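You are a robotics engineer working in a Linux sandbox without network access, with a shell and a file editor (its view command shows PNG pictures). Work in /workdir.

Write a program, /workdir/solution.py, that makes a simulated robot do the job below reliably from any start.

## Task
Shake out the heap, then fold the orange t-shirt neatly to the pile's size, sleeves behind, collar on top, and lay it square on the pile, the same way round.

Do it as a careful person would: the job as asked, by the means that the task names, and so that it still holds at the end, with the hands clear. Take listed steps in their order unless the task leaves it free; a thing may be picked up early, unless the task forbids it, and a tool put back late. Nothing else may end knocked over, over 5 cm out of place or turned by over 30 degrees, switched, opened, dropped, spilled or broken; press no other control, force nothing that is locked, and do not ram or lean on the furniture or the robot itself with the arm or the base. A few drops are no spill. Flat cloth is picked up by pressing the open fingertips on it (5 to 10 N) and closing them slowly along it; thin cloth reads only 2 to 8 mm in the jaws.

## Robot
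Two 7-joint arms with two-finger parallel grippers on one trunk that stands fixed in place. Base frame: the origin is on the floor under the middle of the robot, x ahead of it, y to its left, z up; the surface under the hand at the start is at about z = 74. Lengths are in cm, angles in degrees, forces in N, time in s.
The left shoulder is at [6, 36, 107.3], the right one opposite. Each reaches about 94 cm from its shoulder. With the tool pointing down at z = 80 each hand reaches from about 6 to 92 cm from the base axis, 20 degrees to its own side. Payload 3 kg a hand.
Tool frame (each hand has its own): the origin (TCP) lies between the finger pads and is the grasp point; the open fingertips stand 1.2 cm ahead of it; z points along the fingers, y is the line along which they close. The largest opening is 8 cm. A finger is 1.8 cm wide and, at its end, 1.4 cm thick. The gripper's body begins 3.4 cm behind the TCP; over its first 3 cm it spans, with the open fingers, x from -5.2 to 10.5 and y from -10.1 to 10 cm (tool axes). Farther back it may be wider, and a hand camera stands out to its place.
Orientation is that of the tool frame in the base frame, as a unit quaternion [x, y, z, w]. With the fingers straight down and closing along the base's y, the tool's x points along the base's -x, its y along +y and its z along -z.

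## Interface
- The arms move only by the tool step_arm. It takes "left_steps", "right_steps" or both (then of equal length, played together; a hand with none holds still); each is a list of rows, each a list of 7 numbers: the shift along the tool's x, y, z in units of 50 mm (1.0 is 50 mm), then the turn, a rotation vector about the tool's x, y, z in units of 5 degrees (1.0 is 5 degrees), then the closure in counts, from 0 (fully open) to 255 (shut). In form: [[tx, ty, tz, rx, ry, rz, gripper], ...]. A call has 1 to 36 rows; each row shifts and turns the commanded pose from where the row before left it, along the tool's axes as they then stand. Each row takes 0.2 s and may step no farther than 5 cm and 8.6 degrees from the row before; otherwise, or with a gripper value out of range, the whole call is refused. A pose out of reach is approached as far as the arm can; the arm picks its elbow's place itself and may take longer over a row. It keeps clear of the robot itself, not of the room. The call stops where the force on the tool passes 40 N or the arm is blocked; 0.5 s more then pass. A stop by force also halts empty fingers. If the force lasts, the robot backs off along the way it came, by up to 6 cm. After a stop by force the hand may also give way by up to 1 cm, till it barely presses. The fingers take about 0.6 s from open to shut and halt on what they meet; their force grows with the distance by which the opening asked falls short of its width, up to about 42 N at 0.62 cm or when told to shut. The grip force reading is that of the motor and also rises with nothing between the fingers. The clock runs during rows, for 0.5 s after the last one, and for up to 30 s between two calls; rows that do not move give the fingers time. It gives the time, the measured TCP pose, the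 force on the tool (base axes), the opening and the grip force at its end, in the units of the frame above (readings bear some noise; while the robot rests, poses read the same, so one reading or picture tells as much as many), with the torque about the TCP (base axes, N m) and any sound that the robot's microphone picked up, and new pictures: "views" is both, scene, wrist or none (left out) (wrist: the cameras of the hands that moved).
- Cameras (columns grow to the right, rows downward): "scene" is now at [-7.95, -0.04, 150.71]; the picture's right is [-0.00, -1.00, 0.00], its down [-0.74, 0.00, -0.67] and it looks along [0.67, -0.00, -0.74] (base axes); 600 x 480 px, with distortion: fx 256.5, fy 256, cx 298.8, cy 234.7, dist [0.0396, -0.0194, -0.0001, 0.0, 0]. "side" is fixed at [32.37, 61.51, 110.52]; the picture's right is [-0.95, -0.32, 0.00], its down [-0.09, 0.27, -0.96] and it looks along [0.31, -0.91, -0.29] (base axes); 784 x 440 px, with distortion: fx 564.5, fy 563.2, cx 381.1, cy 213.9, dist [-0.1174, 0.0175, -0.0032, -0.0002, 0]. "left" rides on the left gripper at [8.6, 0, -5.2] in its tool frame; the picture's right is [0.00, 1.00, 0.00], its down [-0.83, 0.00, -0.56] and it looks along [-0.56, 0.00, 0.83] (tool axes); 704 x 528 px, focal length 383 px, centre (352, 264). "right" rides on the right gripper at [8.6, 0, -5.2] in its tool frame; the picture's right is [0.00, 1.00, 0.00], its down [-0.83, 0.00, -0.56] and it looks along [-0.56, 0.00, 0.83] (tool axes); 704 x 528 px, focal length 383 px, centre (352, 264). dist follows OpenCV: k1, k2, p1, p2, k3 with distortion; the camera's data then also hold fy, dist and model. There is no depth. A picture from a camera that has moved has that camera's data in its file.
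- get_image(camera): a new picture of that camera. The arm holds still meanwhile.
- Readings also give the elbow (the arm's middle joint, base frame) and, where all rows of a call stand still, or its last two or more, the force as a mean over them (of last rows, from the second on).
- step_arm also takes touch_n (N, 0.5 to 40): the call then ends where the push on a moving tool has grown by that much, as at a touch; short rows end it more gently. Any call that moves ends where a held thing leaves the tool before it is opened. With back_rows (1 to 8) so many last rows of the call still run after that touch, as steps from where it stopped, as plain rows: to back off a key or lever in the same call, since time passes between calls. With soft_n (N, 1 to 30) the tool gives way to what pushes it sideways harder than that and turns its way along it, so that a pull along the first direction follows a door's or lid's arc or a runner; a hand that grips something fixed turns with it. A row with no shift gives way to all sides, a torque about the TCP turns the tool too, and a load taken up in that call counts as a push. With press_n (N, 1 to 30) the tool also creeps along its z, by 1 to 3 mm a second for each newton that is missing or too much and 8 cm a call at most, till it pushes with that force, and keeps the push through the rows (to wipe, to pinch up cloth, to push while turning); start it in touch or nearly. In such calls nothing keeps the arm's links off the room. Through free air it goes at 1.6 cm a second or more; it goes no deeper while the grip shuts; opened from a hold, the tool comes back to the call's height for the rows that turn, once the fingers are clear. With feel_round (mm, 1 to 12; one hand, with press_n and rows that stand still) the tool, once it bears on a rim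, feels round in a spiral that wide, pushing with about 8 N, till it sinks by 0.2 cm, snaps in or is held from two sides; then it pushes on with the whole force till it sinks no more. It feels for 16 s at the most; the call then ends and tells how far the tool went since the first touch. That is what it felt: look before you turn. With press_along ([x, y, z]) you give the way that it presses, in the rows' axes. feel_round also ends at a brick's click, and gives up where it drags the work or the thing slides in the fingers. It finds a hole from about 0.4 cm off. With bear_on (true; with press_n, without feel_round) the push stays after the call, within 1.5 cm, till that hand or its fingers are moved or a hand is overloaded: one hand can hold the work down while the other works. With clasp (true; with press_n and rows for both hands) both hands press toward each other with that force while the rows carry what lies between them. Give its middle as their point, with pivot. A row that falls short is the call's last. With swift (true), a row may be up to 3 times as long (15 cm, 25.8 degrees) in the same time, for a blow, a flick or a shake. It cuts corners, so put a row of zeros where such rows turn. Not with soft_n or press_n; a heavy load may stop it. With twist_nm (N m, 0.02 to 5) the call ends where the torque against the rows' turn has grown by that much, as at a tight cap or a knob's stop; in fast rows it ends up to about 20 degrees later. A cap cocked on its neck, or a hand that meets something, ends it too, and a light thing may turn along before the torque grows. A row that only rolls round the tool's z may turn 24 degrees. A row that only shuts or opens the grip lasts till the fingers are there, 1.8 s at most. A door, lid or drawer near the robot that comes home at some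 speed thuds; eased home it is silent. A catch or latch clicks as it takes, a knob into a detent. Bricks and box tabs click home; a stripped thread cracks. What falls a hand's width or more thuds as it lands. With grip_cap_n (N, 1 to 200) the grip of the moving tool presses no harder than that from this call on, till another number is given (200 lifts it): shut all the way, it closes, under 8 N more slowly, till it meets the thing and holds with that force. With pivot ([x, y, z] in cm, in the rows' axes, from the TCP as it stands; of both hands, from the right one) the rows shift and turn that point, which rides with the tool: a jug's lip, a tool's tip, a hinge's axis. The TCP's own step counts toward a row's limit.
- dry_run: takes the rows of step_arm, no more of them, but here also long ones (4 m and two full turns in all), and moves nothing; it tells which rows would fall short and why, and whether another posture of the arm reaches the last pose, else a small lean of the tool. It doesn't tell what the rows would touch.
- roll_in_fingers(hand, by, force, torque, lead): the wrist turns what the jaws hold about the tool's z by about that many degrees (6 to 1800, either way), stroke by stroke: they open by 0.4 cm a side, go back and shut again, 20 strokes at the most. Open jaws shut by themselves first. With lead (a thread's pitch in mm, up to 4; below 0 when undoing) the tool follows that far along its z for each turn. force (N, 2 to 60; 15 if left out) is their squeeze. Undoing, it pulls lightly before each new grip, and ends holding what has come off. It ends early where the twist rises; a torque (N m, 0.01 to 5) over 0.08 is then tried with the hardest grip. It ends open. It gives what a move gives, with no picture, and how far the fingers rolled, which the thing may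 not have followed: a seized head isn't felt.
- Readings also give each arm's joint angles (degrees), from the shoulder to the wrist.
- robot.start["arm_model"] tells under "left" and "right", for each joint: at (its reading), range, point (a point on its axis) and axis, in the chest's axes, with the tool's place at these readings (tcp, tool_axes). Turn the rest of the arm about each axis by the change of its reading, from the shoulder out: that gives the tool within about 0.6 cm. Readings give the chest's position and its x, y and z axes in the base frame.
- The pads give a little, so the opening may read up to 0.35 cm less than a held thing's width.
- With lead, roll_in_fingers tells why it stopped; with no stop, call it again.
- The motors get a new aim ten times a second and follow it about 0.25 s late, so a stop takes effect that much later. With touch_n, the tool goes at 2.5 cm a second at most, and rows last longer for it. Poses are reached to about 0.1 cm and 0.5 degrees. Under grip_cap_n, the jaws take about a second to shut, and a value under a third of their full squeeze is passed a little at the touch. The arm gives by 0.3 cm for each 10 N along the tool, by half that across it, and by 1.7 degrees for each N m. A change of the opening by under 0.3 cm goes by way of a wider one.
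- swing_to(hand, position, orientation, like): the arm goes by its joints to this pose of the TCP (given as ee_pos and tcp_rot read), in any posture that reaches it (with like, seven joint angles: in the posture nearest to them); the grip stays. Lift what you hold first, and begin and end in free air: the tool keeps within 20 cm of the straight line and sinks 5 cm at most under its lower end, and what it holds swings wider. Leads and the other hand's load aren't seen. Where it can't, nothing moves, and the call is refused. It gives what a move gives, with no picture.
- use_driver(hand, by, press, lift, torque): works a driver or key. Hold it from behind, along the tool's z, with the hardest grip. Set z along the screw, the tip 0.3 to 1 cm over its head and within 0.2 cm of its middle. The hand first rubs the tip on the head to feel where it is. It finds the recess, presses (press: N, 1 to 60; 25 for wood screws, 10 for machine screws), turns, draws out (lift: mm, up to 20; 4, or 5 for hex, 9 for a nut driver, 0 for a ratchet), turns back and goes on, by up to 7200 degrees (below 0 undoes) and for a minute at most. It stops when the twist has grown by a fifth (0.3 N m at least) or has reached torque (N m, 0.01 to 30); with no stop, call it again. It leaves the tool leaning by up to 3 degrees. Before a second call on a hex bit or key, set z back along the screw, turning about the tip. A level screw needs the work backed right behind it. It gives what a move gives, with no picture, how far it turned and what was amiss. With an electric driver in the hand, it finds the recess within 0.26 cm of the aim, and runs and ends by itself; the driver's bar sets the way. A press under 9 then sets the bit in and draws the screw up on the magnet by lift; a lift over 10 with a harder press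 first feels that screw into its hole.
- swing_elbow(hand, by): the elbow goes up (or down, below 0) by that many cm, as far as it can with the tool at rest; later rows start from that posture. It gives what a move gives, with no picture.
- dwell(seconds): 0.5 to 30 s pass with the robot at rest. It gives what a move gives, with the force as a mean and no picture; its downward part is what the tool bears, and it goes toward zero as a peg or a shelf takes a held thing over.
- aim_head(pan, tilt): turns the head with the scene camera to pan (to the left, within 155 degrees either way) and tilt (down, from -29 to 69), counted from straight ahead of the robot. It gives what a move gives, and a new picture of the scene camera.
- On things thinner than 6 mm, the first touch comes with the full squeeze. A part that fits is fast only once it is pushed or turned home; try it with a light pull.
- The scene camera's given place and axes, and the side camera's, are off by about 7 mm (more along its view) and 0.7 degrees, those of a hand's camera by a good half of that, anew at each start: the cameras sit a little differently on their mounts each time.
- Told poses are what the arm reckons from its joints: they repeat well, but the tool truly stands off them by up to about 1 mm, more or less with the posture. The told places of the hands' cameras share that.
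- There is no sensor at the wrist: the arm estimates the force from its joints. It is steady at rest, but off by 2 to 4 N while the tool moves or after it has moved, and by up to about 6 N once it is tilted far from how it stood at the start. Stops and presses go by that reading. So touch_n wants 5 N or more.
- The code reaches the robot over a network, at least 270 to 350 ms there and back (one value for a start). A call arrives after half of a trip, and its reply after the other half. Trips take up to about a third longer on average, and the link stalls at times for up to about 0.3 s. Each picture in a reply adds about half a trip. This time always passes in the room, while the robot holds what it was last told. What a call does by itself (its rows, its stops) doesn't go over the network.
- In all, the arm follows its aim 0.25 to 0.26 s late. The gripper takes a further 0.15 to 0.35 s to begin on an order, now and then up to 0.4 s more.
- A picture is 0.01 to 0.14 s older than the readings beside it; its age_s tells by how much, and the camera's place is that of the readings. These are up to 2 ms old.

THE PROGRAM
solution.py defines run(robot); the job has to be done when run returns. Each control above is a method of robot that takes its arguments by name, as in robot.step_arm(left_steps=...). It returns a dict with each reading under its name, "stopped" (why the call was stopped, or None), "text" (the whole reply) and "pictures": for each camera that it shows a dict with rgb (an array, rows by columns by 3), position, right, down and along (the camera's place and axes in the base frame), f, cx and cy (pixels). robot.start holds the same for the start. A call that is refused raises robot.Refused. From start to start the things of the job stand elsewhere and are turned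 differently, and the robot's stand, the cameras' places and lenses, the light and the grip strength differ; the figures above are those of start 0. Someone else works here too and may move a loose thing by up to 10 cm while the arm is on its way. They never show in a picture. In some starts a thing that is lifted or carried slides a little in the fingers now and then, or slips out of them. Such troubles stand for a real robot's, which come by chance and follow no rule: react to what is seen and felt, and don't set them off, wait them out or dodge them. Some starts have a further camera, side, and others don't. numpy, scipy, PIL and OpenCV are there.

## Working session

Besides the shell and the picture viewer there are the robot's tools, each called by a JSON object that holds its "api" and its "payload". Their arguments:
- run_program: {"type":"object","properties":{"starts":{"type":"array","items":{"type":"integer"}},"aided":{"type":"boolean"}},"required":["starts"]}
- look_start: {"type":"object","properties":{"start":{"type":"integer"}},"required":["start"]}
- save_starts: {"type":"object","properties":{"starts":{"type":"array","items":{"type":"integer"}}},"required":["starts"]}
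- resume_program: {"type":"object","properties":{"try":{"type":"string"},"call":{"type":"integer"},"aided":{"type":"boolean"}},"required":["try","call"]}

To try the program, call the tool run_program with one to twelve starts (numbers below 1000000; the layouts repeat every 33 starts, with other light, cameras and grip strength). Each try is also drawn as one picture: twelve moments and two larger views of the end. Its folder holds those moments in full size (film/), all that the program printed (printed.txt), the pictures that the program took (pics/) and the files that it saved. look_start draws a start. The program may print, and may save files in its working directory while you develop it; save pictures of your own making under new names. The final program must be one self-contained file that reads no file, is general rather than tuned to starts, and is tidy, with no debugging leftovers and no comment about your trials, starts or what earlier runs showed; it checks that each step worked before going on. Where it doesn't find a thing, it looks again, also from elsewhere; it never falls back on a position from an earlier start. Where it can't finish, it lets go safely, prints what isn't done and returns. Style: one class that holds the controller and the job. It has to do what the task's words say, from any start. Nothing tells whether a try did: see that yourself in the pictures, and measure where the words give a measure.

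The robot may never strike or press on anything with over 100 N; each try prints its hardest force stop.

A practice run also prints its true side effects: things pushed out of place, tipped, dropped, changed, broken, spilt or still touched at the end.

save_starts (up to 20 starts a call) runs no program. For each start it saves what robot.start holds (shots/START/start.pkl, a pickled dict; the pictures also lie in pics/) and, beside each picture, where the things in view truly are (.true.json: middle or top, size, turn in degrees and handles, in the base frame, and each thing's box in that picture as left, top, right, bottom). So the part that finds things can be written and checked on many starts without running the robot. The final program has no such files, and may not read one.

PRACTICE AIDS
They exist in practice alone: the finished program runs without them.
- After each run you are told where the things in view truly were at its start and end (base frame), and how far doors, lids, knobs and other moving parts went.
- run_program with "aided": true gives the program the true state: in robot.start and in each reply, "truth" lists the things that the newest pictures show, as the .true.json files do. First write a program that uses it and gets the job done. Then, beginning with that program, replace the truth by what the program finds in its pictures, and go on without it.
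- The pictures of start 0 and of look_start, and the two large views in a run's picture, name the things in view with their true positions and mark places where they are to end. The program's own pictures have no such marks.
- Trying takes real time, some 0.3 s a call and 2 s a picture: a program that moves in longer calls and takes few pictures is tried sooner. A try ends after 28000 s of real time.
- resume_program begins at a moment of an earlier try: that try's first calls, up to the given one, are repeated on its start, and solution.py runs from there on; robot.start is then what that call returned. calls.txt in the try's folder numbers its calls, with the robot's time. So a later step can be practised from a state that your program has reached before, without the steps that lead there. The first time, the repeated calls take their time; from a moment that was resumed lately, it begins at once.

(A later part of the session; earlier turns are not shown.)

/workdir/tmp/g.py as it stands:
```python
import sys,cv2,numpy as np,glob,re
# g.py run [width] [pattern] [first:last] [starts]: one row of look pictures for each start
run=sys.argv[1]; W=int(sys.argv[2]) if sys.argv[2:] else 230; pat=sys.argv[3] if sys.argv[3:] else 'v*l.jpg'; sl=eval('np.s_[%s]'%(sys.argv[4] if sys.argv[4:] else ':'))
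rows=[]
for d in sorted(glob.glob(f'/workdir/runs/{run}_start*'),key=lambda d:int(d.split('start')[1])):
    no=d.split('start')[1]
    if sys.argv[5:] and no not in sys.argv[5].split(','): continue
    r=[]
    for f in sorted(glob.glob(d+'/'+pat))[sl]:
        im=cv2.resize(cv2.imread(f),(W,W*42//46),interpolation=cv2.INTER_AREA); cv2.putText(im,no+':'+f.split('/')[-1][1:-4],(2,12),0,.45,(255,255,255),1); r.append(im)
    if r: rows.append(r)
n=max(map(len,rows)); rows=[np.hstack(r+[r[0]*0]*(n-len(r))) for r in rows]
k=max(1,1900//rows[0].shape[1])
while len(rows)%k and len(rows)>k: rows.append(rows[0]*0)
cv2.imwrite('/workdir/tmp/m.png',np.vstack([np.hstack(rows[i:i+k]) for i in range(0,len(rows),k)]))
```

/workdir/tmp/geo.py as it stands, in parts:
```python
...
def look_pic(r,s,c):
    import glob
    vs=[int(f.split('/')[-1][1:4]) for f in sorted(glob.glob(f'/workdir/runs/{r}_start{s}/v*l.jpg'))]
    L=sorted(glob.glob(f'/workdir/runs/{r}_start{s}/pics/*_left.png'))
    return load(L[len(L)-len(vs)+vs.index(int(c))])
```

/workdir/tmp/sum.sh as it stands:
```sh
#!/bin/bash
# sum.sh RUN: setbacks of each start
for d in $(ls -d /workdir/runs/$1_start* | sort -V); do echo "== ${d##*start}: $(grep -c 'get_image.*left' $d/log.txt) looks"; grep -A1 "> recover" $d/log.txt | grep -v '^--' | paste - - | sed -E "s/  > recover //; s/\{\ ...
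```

{"api": "run_program", "payload": {"starts": [0,1,2,3,5,6,7,8,11,13,21,24], "aided": true}}

```text
start 0: the program ran to its end; ended at 606 s after 200 calls; force stops 1, the hardest at 40 N; side effects: none; picture: runs/028_start0/film.png
truly, at the start (base frame, cm): orange painting t-shirt middle [63.2, 6.9, 76.2], its own corners (two of the hem, then the upper outer ends) [[58.2, 4.5, 74.3], [63.6, 7.5, 74.2], [66.6, 0.8, 74.1], [58.5, 18.3, 74.2]], the middle of its top edge [67.7, 10.5, 74.2], 22% lying open; folded orange t-shirt middle [63.5, -30.5, 78.1], turned -83.0 degrees; folded orange t-shirt middle [64.6, -29.6, 76.0], turned -86.0 degrees; shirt pile board middle [63.9, -30.0, 74.5], turned -85.0 degrees
truly, at the end (base frame, cm): orange painting t-shirt middle [61.7, -30.4, 80.4], its own corners (two of the hem, then the upper outer ends) [[70.1, -25.3, 79.4], [70.3, -35.4, 79.3], [64.2, -23.7, 80.8], [66.2, -35.1, 80.6]], the middle of its top edge [73.3, -29.0, 79.3], 27% lying open; folded orange t-shirt middle [63.5, -30.5, 78.1], turned -83.0 degrees; folded orange t-shirt middle [64.6, -29.6, 76.0], turned -86.0 degrees; shirt pile board middle [63.9, -30.0, 74.5], turned -85.0 degrees

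start 1: the program ran to its end; ended at 613 s after 201 calls; force stops 0; side effects: none; picture: runs/028_start1/film.png
truly, at the start (base frame, cm): orange painting t-shirt middle [60.0, 1.5, 76.2], its own corners (two of the hem, then the upper outer ends) [[55.0, -1.0, 74.3], [60.4, 2.1, 74.2], [63.5, -4.6, 74.1], [55.2, 12.9, 74.2]], the middle of its top edge [64.5, 5.2, 74.2], 22% lying open; folded orange t-shirt middle [57.4, -38.6, 78.1], turned -75.0 degrees; folded orange t-shirt middle [58.4, -37.3, 76.0], turned -78.0 degrees; shirt pile board middle [57.8, -38.0, 74.5], turned -77.0 degrees
truly, at the end (base frame, cm): orange painting t-shirt middle [56.0, -38.4, 80.4], its own corners (two of the hem, then the upper outer ends) [[62.7, -33.6, 79.7], [66.3, -41.4, 79.8], [58.1, -31.6, 81.0], [61.0, -42.3, 80.2]], the middle of its top edge [68.1, -36.3, 79.3], 28% lying open; folded orange t-shirt middle [57.4, -38.5, 78.1], turned -75.0 degrees; folded orange t-shirt middle [58.4, -37.3, 76.0], turned -78.0 degrees; shirt pile board middle [57.8, -38.0, 74.5], turned -77.0 degrees

start 2: the program ran to its end; ended at 501 s after 175 calls; force stops 0; side effects: none; picture: runs/028_start2/film.png
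truly, at the start (base frame, cm): orange painting t-shirt middle [58.7, -0.4, 76.2], its own corners (two of the hem, then the upper outer ends) [[53.8, -2.9, 74.3], [59.1, 0.2, 74.2], [62.2, -6.5, 74.1], [53.9, 10.9, 74.2]], the middle of its top edge [63.2, 3.3, 74.2], 22% lying open; folded orange t-shirt middle [55.5, -26.2, 78.1], turned -107.0 degrees; folded orange t-shirt middle [56.5, -26.1, 76.0], turned -110.0 degrees; shirt pile board middle [56.2, -26.0, 74.5], turned -108.0 degrees
truly, at the end (base frame, cm): orange painting t-shirt middle [54.3, -25.1, 80.4], its own corners (two of the hem, then the upper outer ends) [[64.2, -24.6, 79.7], [61.6, -30.6, 79.8], [58.2, -22.5, 81.3], [54.9, -29.2, 80.0]], the middle of its top edge [66.2, -28.7, 79.3], 28% lying open; folded orange t-shirt middle [55.5, -26.2, 78.1], turned -107.0 degrees; folded orange t-shirt middle [56.5, -26.1, 76.0], turned -110.0 degrees; shirt pile board middle [56.2, -25.9, 74.5], turned -108.0 degrees

start 3: the program ran to its end; ended at 491 s after 165 calls; force stops 4, the hardest at 40 N; side effects: none; picture: runs/028_start3/film.png
truly, at the start (base frame, cm): orange painting t-shirt middle [64.0, -0.1, 76.2], its own corners (two of the hem, then the upper outer ends) [[59.4, -3.1, 74.3], [64.3, 0.6, 74.2], [68.1, -5.7, 74.1], [58.0, 10.7, 74.2]], the middle of its top edge [68.1, 4.1, 74.2], 22% lying open; folded orange t-shirt middle [59.7, -27.4, 78.1], turned -69.0 degrees; folded orange t-shirt middle [60.5, -26.6, 76.0], turned -72.0 degrees; shirt pile board middle [60.0, -26.8, 74.5], turned -70.0 degrees
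truly, at the end (base frame, cm): orange painting t-shirt middle [58.5, -26.9, 80.4], its own corners (two of the hem, then the upper outer ends) [[65.0, -20.3, 80.0], [69.8, -28.7, 80.0], [58.0, -21.3, 80.6], [63.3, -30.4, 80.2]], the middle of its top edge [69.5, -22.3, 79.3], 27% lying open; folded orange t-shirt middle [59.7, -27.4, 78.1], turned -69.0 degrees; folded orange t-shirt middle [60.5, -26.5, 76.0], turned -72.0 degrees; shirt pile board middle [60.0, -26.8, 74.5], turned -70.0 degrees

start 5: the program ran to its end; ended at 534 s after 180 calls; force stops 0; side effects: none; picture: runs/028_start5/film.png
truly, at the start (base frame, cm): orange painting t-shirt middle [63.1, -0.5, 76.2], its own corners (two of the hem, then the upper outer ends) [[58.2, -3.1, 74.3], [63.5, 0.1, 74.2], [66.8, -6.5, 74.1], [58.1, 10.7, 74.2]], the middle of its top edge [67.5, 3.3, 74.2], 22% lying open; folded orange t-shirt middle [58.1, -31.9, 78.1], turned -94.0 degrees; folded orange t-shirt middle [59.1, -32.0, 76.0], turned -96.0 degrees; shirt pile board middle [58.6, -31.5, 74.5], turned -95.0 degrees
truly, at the end (base frame, cm): orange painting t-shirt middle [56.1, -31.5, 80.3], its own corners (two of the hem, then the upper outer ends) [[64.0, -28.7, 79.4], [63.5, -39.2, 79.7], [60.6, -26.9, 81.2], [58.6, -36.4, 80.0]], the middle of its top edge [67.9, -34.1, 79.5], 28% lying open; folded orange t-shirt middle [58.1, -31.9, 78.1], turned -94.0 degrees; folded orange t-shirt middle [59.1, -32.0, 76.0], turned -96.0 degrees; shirt pile board middle [58.6, -31.5, 74.5], turned -95.0 degrees

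start 6: the program ran to its end; ended at 641 s after 210 calls; force stops 0; side effects: class tee is still touched; picture: runs/028_start6/film.png
truly, at the start (base frame, cm): orange painting t-shirt middle [69.1, 10.4, 76.2], its own corners (two of the hem, then the upper outer ends) [[63.8, 8.9, 74.3], [69.6, 10.9, 74.2], [71.4, 3.8, 74.1], [66.6, 22.4, 74.2]], the middle of its top edge [74.2, 13.1, 74.2], 22% lying open; folded orange t-shirt middle [68.0, -22.6, 78.1], turned -60.0 degrees; folded orange t-shirt middle [68.6, -22.2, 76.0], turned -63.0 degrees; shirt pile board middle [68.2, -22.0, 74.5], turned -61.0 degrees
truly, at the end (base frame, cm): orange painting t-shirt middle [52.6, 24.9, 74.6], its own corners (two of the hem, then the upper outer ends) [[38.9, 38.0, 74.2], [54.8, 34.0, 76.4], [39.6, 1.8, 74.6], [75.6, 33.1, 74.4]], the middle of its top edge [63.7, 9.9, 74.2], 69% lying open; folded orange t-shirt middle [68.6, -22.2, 76.0], turned -63.0 degrees; shirt pile board middle [68.2, -22.0, 74.5], turned -61.0 degrees; folded orange t-shirt middle [68.0, -22.6, 78.1], turned -60.0 degrees
EXC TimeoutError('sim limit')

start 7: the program ran to its end; ended at 562 s after 185 calls; force stops 1, the hardest at 40 N; side effects: none; picture: runs/028_start7/film.png
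truly, at the start (base frame, cm): orange painting t-shirt middle [70.6, -18.7, 76.2], its own corners (two of the hem, then the upper outer ends) [[65.4, -20.7, 74.3], [71.0, -18.2, 74.2], [73.5, -25.1, 74.1], [67.0, -7.0, 74.2]], the middle of its top edge [75.4, -15.5, 74.2], 22% lying open; folded orange t-shirt middle [68.0, -48.9, 78.1], turned -61.0 degrees; folded orange t-shirt middle [68.6, -48.4, 76.0], turned -63.0 degrees; shirt pile board middle [68.3, -48.2, 74.5], turned -62.0 degrees
truly, at the end (base frame, cm): orange painting t-shirt middle [65.5, -49.2, 80.4], its own corners (two of the hem, then the upper outer ends) [[70.1, -41.0, 79.3], [74.2, -47.1, 79.3], [66.6, -41.3, 81.2], [68.8, -51.8, 80.0]], the middle of its top edge [77.1, -42.8, 79.3], 29% lying open; folded orange t-shirt middle [68.0, -48.9, 78.1], turned -61.0 degrees; folded orange t-shirt middle [68.6, -48.4, 76.0], turned -63.0 degrees; shirt pile board middle [68.3, -48.2, 74.5], turned -62.0 degrees

start 8: the program ran to its end; ended at 474 s after 162 calls; force stops 0; side effects: none; picture: runs/028_start8/film.png
truly, at the start (base frame, cm): orange painting t-shirt middle [66.5, 10.2, 76.2], its own corners (two of the hem, then the upper outer ends) [[61.9, 7.2, 74.3], [66.8, 10.8, 74.2], [70.6, 4.5, 74.1], [60.5, 21.0, 74.2]], the middle of its top edge [70.6, 14.3, 74.2], 22% lying open; folded orange t-shirt middle [62.7, -26.6, 78.1], turned -75.0 degrees; folded orange t-shirt middle [63.7, -25.4, 76.0], turned -78.0 degrees; shirt pile board middle [63.1, -26.1, 74.5], turned -76.0 degrees
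truly, at the end (base frame, cm): orange painting t-shirt middle [61.5, -26.8, 80.4], its own corners (two of the hem, then the upper outer ends) [[68.0, -17.0, 79.4], [70.8, -27.9, 79.9], [64.4, -20.4, 80.6], [64.9, -29.8, 80.3]], the middle of its top edge [72.9, -24.0, 79.6], 29% lying open; folded orange t-shirt middle [62.7, -26.7, 78.1], turned -75.0 degrees; folded orange t-shirt middle [63.7, -25.4, 76.0], turned -78.0 degrees; shirt pile board middle [63.1, -26.1, 74.5], turned -76.0 degrees

start 11: the program ran to its end; ended at 643 s after 221 calls; force stops 2, the hardest at 40 N; side effects: none; picture: runs/028_start11/film.png
truly, at the start (base frame, cm): orange painting t-shirt middle [56.2, -0.5, 76.2], its own corners (two of the hem, then the upper outer ends) [[51.1, -2.6, 74.3], [56.7, 0.0, 74.2], [59.2, -6.8, 74.1], [52.4, 11.2, 74.2]], the middle of its top edge [61.0, 2.8, 74.2], 22% lying open; folded orange t-shirt middle [59.0, -26.1, 78.1], turned -107.0 degrees; folded orange t-shirt middle [59.9, -26.0, 76.0], turned -110.0 degrees; shirt pile board middle [59.6, -25.8, 74.5], turned -108.0 degrees
truly, at the end (base frame, cm): orange painting t-shirt middle [59.1, 19.3, 74.9], its own corners (two of the hem, then the upper outer ends) [[37.5, 27.7, 74.2], [39.7, 10.0, 74.2], [62.9, 11.7, 74.1], [73.4, 26.0, 75.7]], the middle of its top edge [70.1, 18.9, 74.4], 72% lying open; folded orange t-shirt middle [59.0, -26.1, 78.1], turned -107.0 degrees; folded orange t-shirt middle [59.9, -26.0, 76.0], turned -110.0 degrees; shirt pile board middle [59.6, -25.8, 74.5], turned -108.0 degrees
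EXC TimeoutError('sim limit')

start 13: the program ran to its end; ended at 481 s after 162 calls; force stops 0; side effects: none; picture: runs/028_start13/film.png
truly, at the start (base frame, cm): orange painting t-shirt middle [69.5, 0.9, 76.2], its own corners (two of the hem, then the upper outer ends) [[64.7, -1.9, 74.3], [69.8, 1.5, 74.2], [73.4, -4.9, 74.1], [63.9, 11.9, 74.2]], the middle of its top edge [73.7, 4.9, 74.2], 22% lying open; folded orange t-shirt middle [65.7, -36.0, 78.1], turned -70.0 degrees; folded orange t-shirt middle [66.6, -35.0, 76.0], turned -73.0 degrees; shirt pile board middle [66.1, -35.4, 74.5], turned -71.0 degrees
truly, at the end (base frame, cm): orange painting t-shirt middle [63.9, -36.1, 80.4], its own corners (two of the hem, then the upper outer ends) [[72.1, -29.3, 79.7], [74.6, -37.1, 79.6], [65.9, -28.9, 81.4], [66.3, -41.1, 80.0]], the middle of its top edge [75.1, -32.6, 79.3], 27% lying open; folded orange t-shirt middle [65.8, -36.0, 78.1], turned -70.0 degrees; folded orange t-shirt middle [66.6, -35.0, 76.0], turned -73.0 degrees; shirt pile board middle [66.1, -35.4, 74.5], turned -71.0 degrees

start 21: the program ran to its end; ended at 641 s after 210 calls; force stops 1, the hardest at 40 N; side effects: class tee is still touched; picture: runs/028_start21/film.png
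truly, at the start (base frame, cm): orange painting t-shirt middle [61.0, 9.7, 76.2], its own corners (two of the hem, then the upper outer ends) [[56.1, 7.0, 74.3], [61.3, 10.3, 74.2], [64.7, 3.8, 74.1], [55.6, 20.8, 74.1]], the middle of its top edge [65.2, 13.6, 74.2], 22% lying open; folded orange t-shirt middle [61.3, -17.8, 78.1], turned -111.0 degrees; folded orange t-shirt middle [62.2, -17.4, 76.0], turned -114.0 degrees; shirt pile board middle [61.9, -17.5, 74.5], turned -112.0 degrees
truly, at the end (base frame, cm): orange painting t-shirt middle [56.4, 26.3, 74.6], its own corners (two of the hem, then the upper outer ends) [[38.2, 43.9, 74.2], [34.9, 13.6, 74.2], [66.4, 4.6, 74.4], [68.5, 44.0, 76.6]], the middle of its top edge [73.3, 24.9, 74.2], 81% lying open; folded orange t-shirt middle [61.3, -17.8, 78.1], turned -111.0 degrees; folded orange t-shirt middle [62.2, -17.4, 76.0], turned -114.0 degrees; shirt pile board middle [61.9, -17.5, 74.5], turned -112.0 degrees
EXC TimeoutError('sim limit')

start 24: the program ran to its end; ended at 560 s after 192 calls; force stops 1, the hardest at 40 N; side effects: none; picture: runs/028_start24/film.png
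truly, at the start (base frame, cm): orange painting t-shirt middle [52.9, 0.7, 76.2], its own corners (two of the hem, then the upper outer ends) [[47.6, -1.1, 74.3], [53.3, 1.2, 74.2], [55.4, -5.8, 74.1], [49.8, 12.6, 74.2]], the middle of its top edge [57.8, 3.7, 74.2], 22% lying open; folded orange t-shirt middle [56.1, -27.2, 78.1], turned -94.0 degrees; folded orange t-shirt middle [57.1, -27.3, 76.0], turned -97.0 degrees; shirt pile board middle [56.6, -26.8, 74.5], turned -95.0 degrees
truly, at the end (base frame, cm): orange painting t-shirt middle [55.1, -27.1, 80.3], its own corners (two of the hem, then the upper outer ends) [[67.2, -23.0, 80.2], [63.8, -31.8, 80.0], [60.2, -23.2, 80.7], [54.4, -31.4, 80.0]], the middle of its top edge [65.8, -28.5, 79.3], 27% lying open; folded orange t-shirt middle [56.1, -27.2, 78.1], turned -94.0 degrees; folded orange t-shirt middle [57.1, -27.3, 76.0], turned -97.0 degrees; shirt pile board middle [56.6, -26.8, 74.5], turned -95.0 degrees
```

```bash
cd /workdir; tmp/sum.sh 028; python3 tmp/g.py 028 150 'v*.jpg' 2:
```

```text
== 0: 13 looks
== 1: 13 looks
== 2: 12 looks
[ (left hand): the arm was blocked; the commanded pose is now the measured one]  [spread, shake_by_hem, shake_out, lay_down, move] | []
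== 3: 11 looks
== 5: 12 looks
== 6: 16 looks
[ (right hand): the arm was blocked; the commanded pose is now the measured one]  [run, lay_on_pile, move] | []
TimeoutError: sim limit
== 7: 13 looks
== 8: 11 looks
== 11: 16 looks
[the cloth is not in the fingers]  [fold_to, fold_second_side, pinch, close, check_hold] | []
[the cloth is not in the fingers]  [fold_to, fold_second_side, pinch, close, check_hold] | []
[the cloth is not in the fingers]  [run, fold, fold_to, fold_second_side, pinch, close, check_hold] | []
TimeoutError: sim limit
== 13: 11 looks
== 21: 14 looks
TimeoutError: sim limit
== 24: 13 looks
[the cloth is not in the fingers]  [fold_to, fold_in_half, pinch, close, check_hold] | []
```

View /workdir/tmp/m.png

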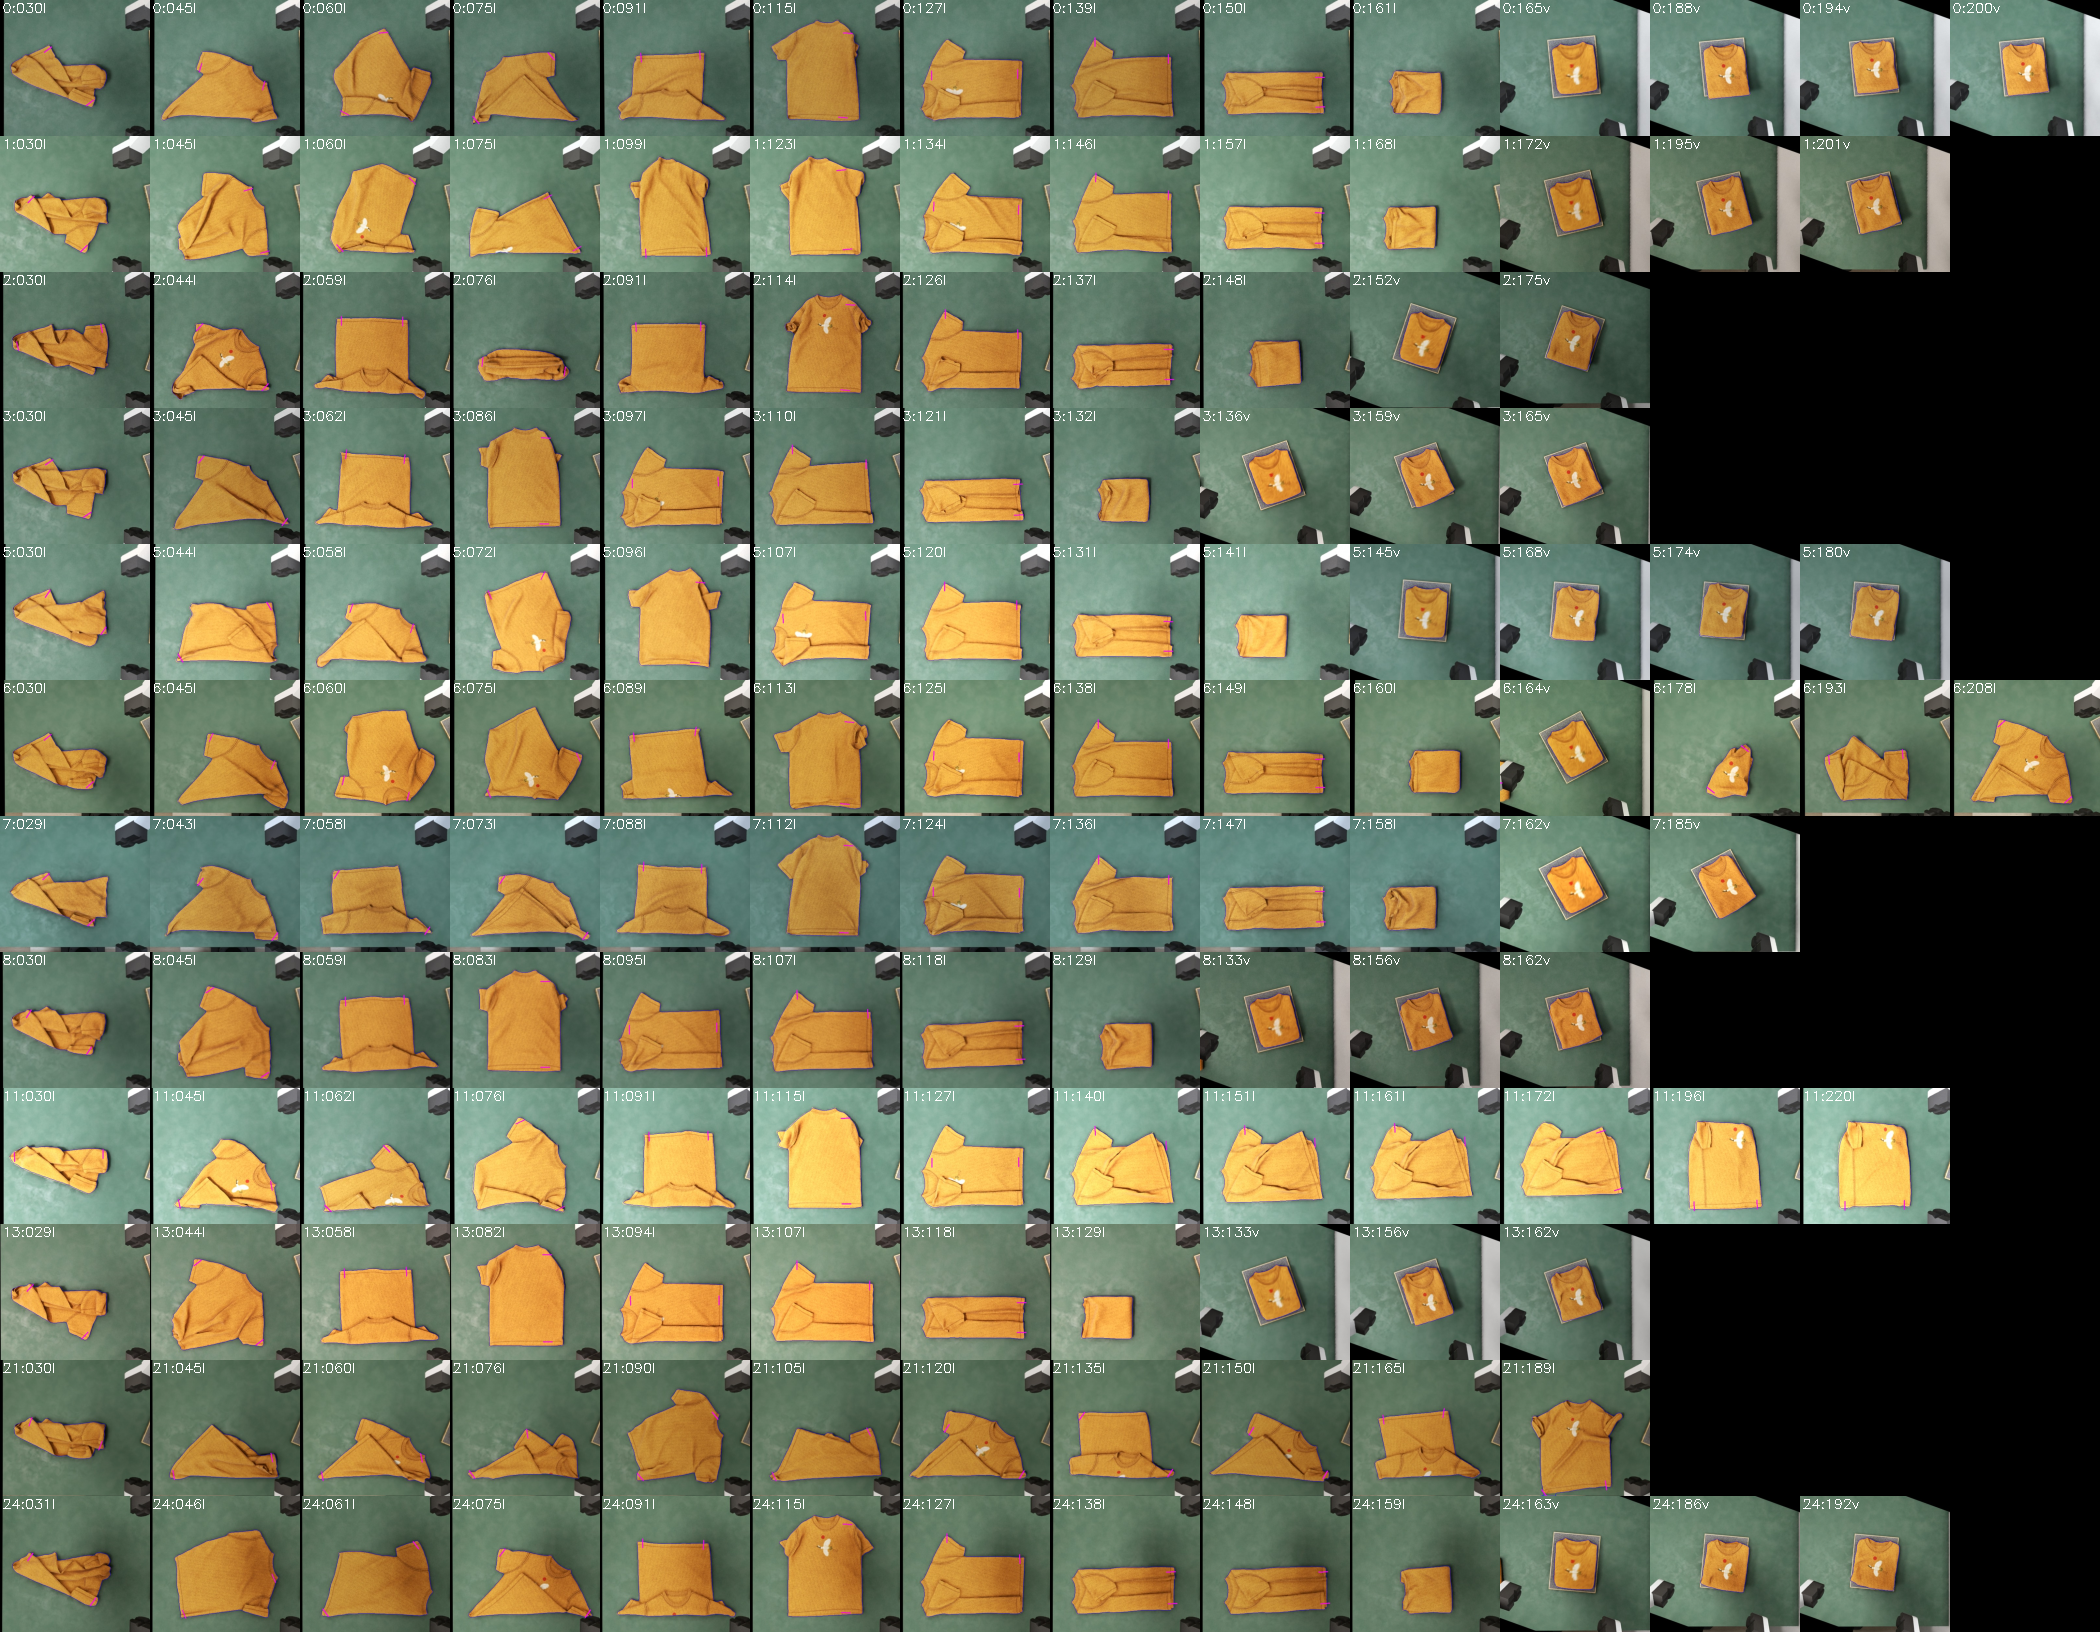

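```bash
cd /workdir; cp dev/main.py dev/main_v28.py; cat > tmp/fin.py <<'E'
import sys,cv2,glob,numpy as np
# fin.py RUN [starts]: packet, first and last view on the pile
rows=[]
for s in sys.argv[2:] or sorted([d.split('start')[1] for d in glob.glob(f'/workdir/runs/{sys.argv[1]}_start*')],key=int):
    d=f'/workdir/runs/{sys.argv[1]}_start{s}'; L=sorted(glob.glob(d+'/v*l.jpg'))[-1]; V=[f for f in sorted(glob.glob(d+'/v*v.jpg')) if f>L]
    if len(V)<2: continue
    im=cv2.imread(L); m=(im[...,2]>1.7*im[...,0].astype(float))&(im[...,2]>im[...,1]); c=np.median(np.argwhere(m),0)
    r=[cv2.getRectSubPix(im,(220,220),(c[1],c[0]))]+[cv2.imread(f)[100:320,120:340] for f in (V[1],V[-1])]
    r=cv2.resize(np.hstack(r),(930,310),interpolation=2); cv2.putText(r,s,(2,14),0,.5,(255,255,255),1); rows.append(r)
if len(rows)%2: rows.append(rows[0]*0)
cv2.imwrite('/workdir/tmp/m.png',np.vstack([np.hstack(rows[i:i+2]) for i in range(0,len(rows),2)]))
E
python3 tmp/fin.py 028; for s in 0 1 2 3 5 7 8 13 24; do echo "$s $(grep truth runs/028_start$s/log.txt | tail -4 | grep -oE "top_z': [0-9.]+" | cut -c9- | tr '\n' ' ') $(grep -E '= top' runs/028_start$s/log.txt | tail -n +2 | sed -E "s/[a-z':{}=,]//g; s/ +/ /g" | cut -d' ' -f1-7| tr '\n' '|')"; done; grep -B3 -A1 "arm was blocked" runs/028_start6/log.txt | head -5| cut -c1-200;  grep -B2 "arm was blocked" runs/028_start2/log.txt | head -3 | cut -c1-220; grep -h "limit at 40" runs/028_start*/log.txt | sed -E 's/\[[0-9]+s t=[0-9.]+\]//; s/e\[[^]]*\]//g' | cut -c1-150 | head -13
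```

```text
0 78.9 82.5 82.7 82.3   [63.1 -30.66] [0.99 0.13] 22.6 18.8| [61.85 -31.03] [0.99 0.12] 23.61 18.54| [63.86 -30.41] [0.99 0.14] 23.2 18.66| [62.89 -30.63] [0.99 0.12] 22.86 18.81|
1 78.4 78.4 82.6 82.5   [57.26 -38.62] [0.97 0.24] 22.42 18.66| [56.86 -38.99] [0.97 0.24] 23.95 18.93| [57.45 -38.61] [0.97 0.24] 23.88 19.05|
2 76.9 77.6 77.6 83.3   [55.51 -25.79] [0.95 -0.31] 22.88 19.08| [55.72 -25.4] [0.96 -0.28] 23.66 19.28|
3 78.5 78.5 83.0 82.9   [59.66 -27.49] [0.94 0.35] 22.44 18.62| [59.34 -28.01] [0.92 0.39] 23.26 18.85| [59.9 -26.73] [0.92 0.39] 23.25 18.96|
5 78.0 83.1 83.2 82.6   [57.88 -31.73] [1.0 -0.08] 22.57 18.92| [57.09 -32.08] [0.99 -0.13] 24.09 19.28| [58.4 -31.34] [0.99 -0.11] 23.96 19.62| [57.44 -31.91] [0.99 -0.16] 23.62 19.52|
7 76.4 79.2 79.2 82.7   [67.64 -48.86] [0.87 0.49] 22.6 18.71| [66.99 -48.63] [0.85 0.52] 24.33 19.11|
8 78.5 78.5 83.1 83.1   [62.54 -26.72] [0.96 0.26] 22.34 19.15| [62.07 -26.93] [0.95 0.32] 23.12 19.48| [62.71 -26.8] [0.94 0.33] 23.11 19.71|
13 77.9 77.9 82.8 83.1   [65.62 -35.81] [0.94 0.34] 22.25 18.69| [64.47 -36.45] [0.95 0.32] 23.56 18.35| [65.39 -35.9] [0.95 0.32] 22.22 18.75|
24 78.1 78.1 83.7 83.7   [56.26 -27.2] [1.0 -0.06] 22.36 18.44| [55.74 -27.51] [0.99 -0.16] 22.22 19.47| [56.34 -27.29] [0.99 -0.15] 22.08 19.55|
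#168 [2086s t=508.1] close | r [52.7, 11.5, 76.2] F[1, 0, 6] g0.91/38 e[30, -20, 122] 
#169 [2114s t=510.9] lay_on_pile | r [52.7, 11.4, 99.9] F[0, 0, -1] g0.91/37 e[24, -24, 132] 
#170 [2159s t=515.9] lay_on_pile | r [85.9, -12.4, 93.8] F[-1, 0, 0] g0.84/35 e[37, -32, 117] 
#171 [2196s t=520.2] lay_on_pile | r [64.4, -24.7, 83.5] F[-1, 1, -1] g0.8/35 e[28, -43, 130] STOP row 16 (right hand): the arm was blocked; the commanded pose is now t
  > recover ['stopped in row 16 (right hand): the arm was blocked; the commanded pose is now the measured one'] {}
#67 [674s t=172.5] shake_out | l [58.0, 33.8, 125.7] F[1, 0, 2] g0.35/20 e[11, 37, 140] | r [58.1, 4.4, 125.8] F[-1, 2, 0] g0.29/21 e[23, -25, 133] 
#68 [695s t=176.2] shake | l [58.0, 33.8, 125.6] F[1, 2, 0] g0.35/20 e[11, 37, 140] | r [58.1, 4.4, 125.6] F[-1, 1, -1] g0.29/20 e[23, -25, 133] 
#69 [710s t=178.7] lay_down | l [83.4, 33.8, 118.6] F[2, 0, 2] g0.35/20 e[30, 34, 129] | r [83.2, 4.4, 118.3] F[0, 1, 0] g0.27/19 e[31, -25, 125] STOP row 9 (left hand): the arm was blocked; the commanded pose is now the
#78  close | l [36.9, 36.0, 75.3] F[0, 0, 7] g0.32/8  | r [65.3, 3.1, 75.5] F[-1, 1, 0] g0.46/6  STOP row 5 (left hand): the force on the tool passed 
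#48  close | l [38.8, 39.1, 75.4] F[1, 0, 2] g1.99/0  | r [46.8, -1.3, 75.6] F[-1, 0, 3] g2.03/0  STOP row 4 (left hand): the force on the tool passed
#49  close | l [38.8, 39.1, 75.4] F[0, 1, 1] g0.36/15  | r [46.8, -1.2, 75.6] F[1, 1, 2] g0.36/9  STOP row 1 (left hand): the force on the tool passed
#63  close | l [38.6, 50.1, 75.4] F[-2, 0, 0] g2.03/0  | r [46.7, 6.8, 75.6] F[-1, 1, 0] g1.9/1  STOP row 4 (left hand): the force on the tool passed 
#78  close | l [65.0, 27.8, 75.6] F[1, -1, 1] g4.0/0  | r [38.1, -9.6, 75.4] F[-1, 0, 0] g3.97/0  STOP row 2 (right hand): the force on the tool passe
#47  touch | l [67.4, 28.0, 75.6] F[0, -2, 5] g3.01/0  | r [39.7, -8.7, 75.4] F[-1, 2, 0] g3.93/0  STOP row 4 (right hand): the force on the tool pass
#48  close | l [67.4, 28.0, 75.6] F[-2, -1, 1] g2.0/0  | r [39.9, -8.6, 75.4] F[0, 2, -1] g1.76/0  STOP row 4 (right hand): the force on the tool pass
#49  close | l [67.4, 28.0, 75.6] F[-2, 0, 2] g0.43/13  | r [40.0, -8.6, 75.4] F[0, 1, 2] g0.47/8  STOP row 1 (right hand): the force on the tool pass
#50  close | l [67.4, 28.0, 75.6] F[-2, -1, 2] g0.36/33  | r [40.1, -8.6, 75.4] F[0, 1, 2] g0.49/6  STOP row 2 (right hand): the force on the tool pas
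#60  touch | l [66.2, 22.9, 75.6] F[-2, 2, 3] g3.97/0  | r [41.5, -16.9, 75.3] F[0, -1, 4] g3.97/0  STOP row 5 (right hand): the force on the tool pas
```

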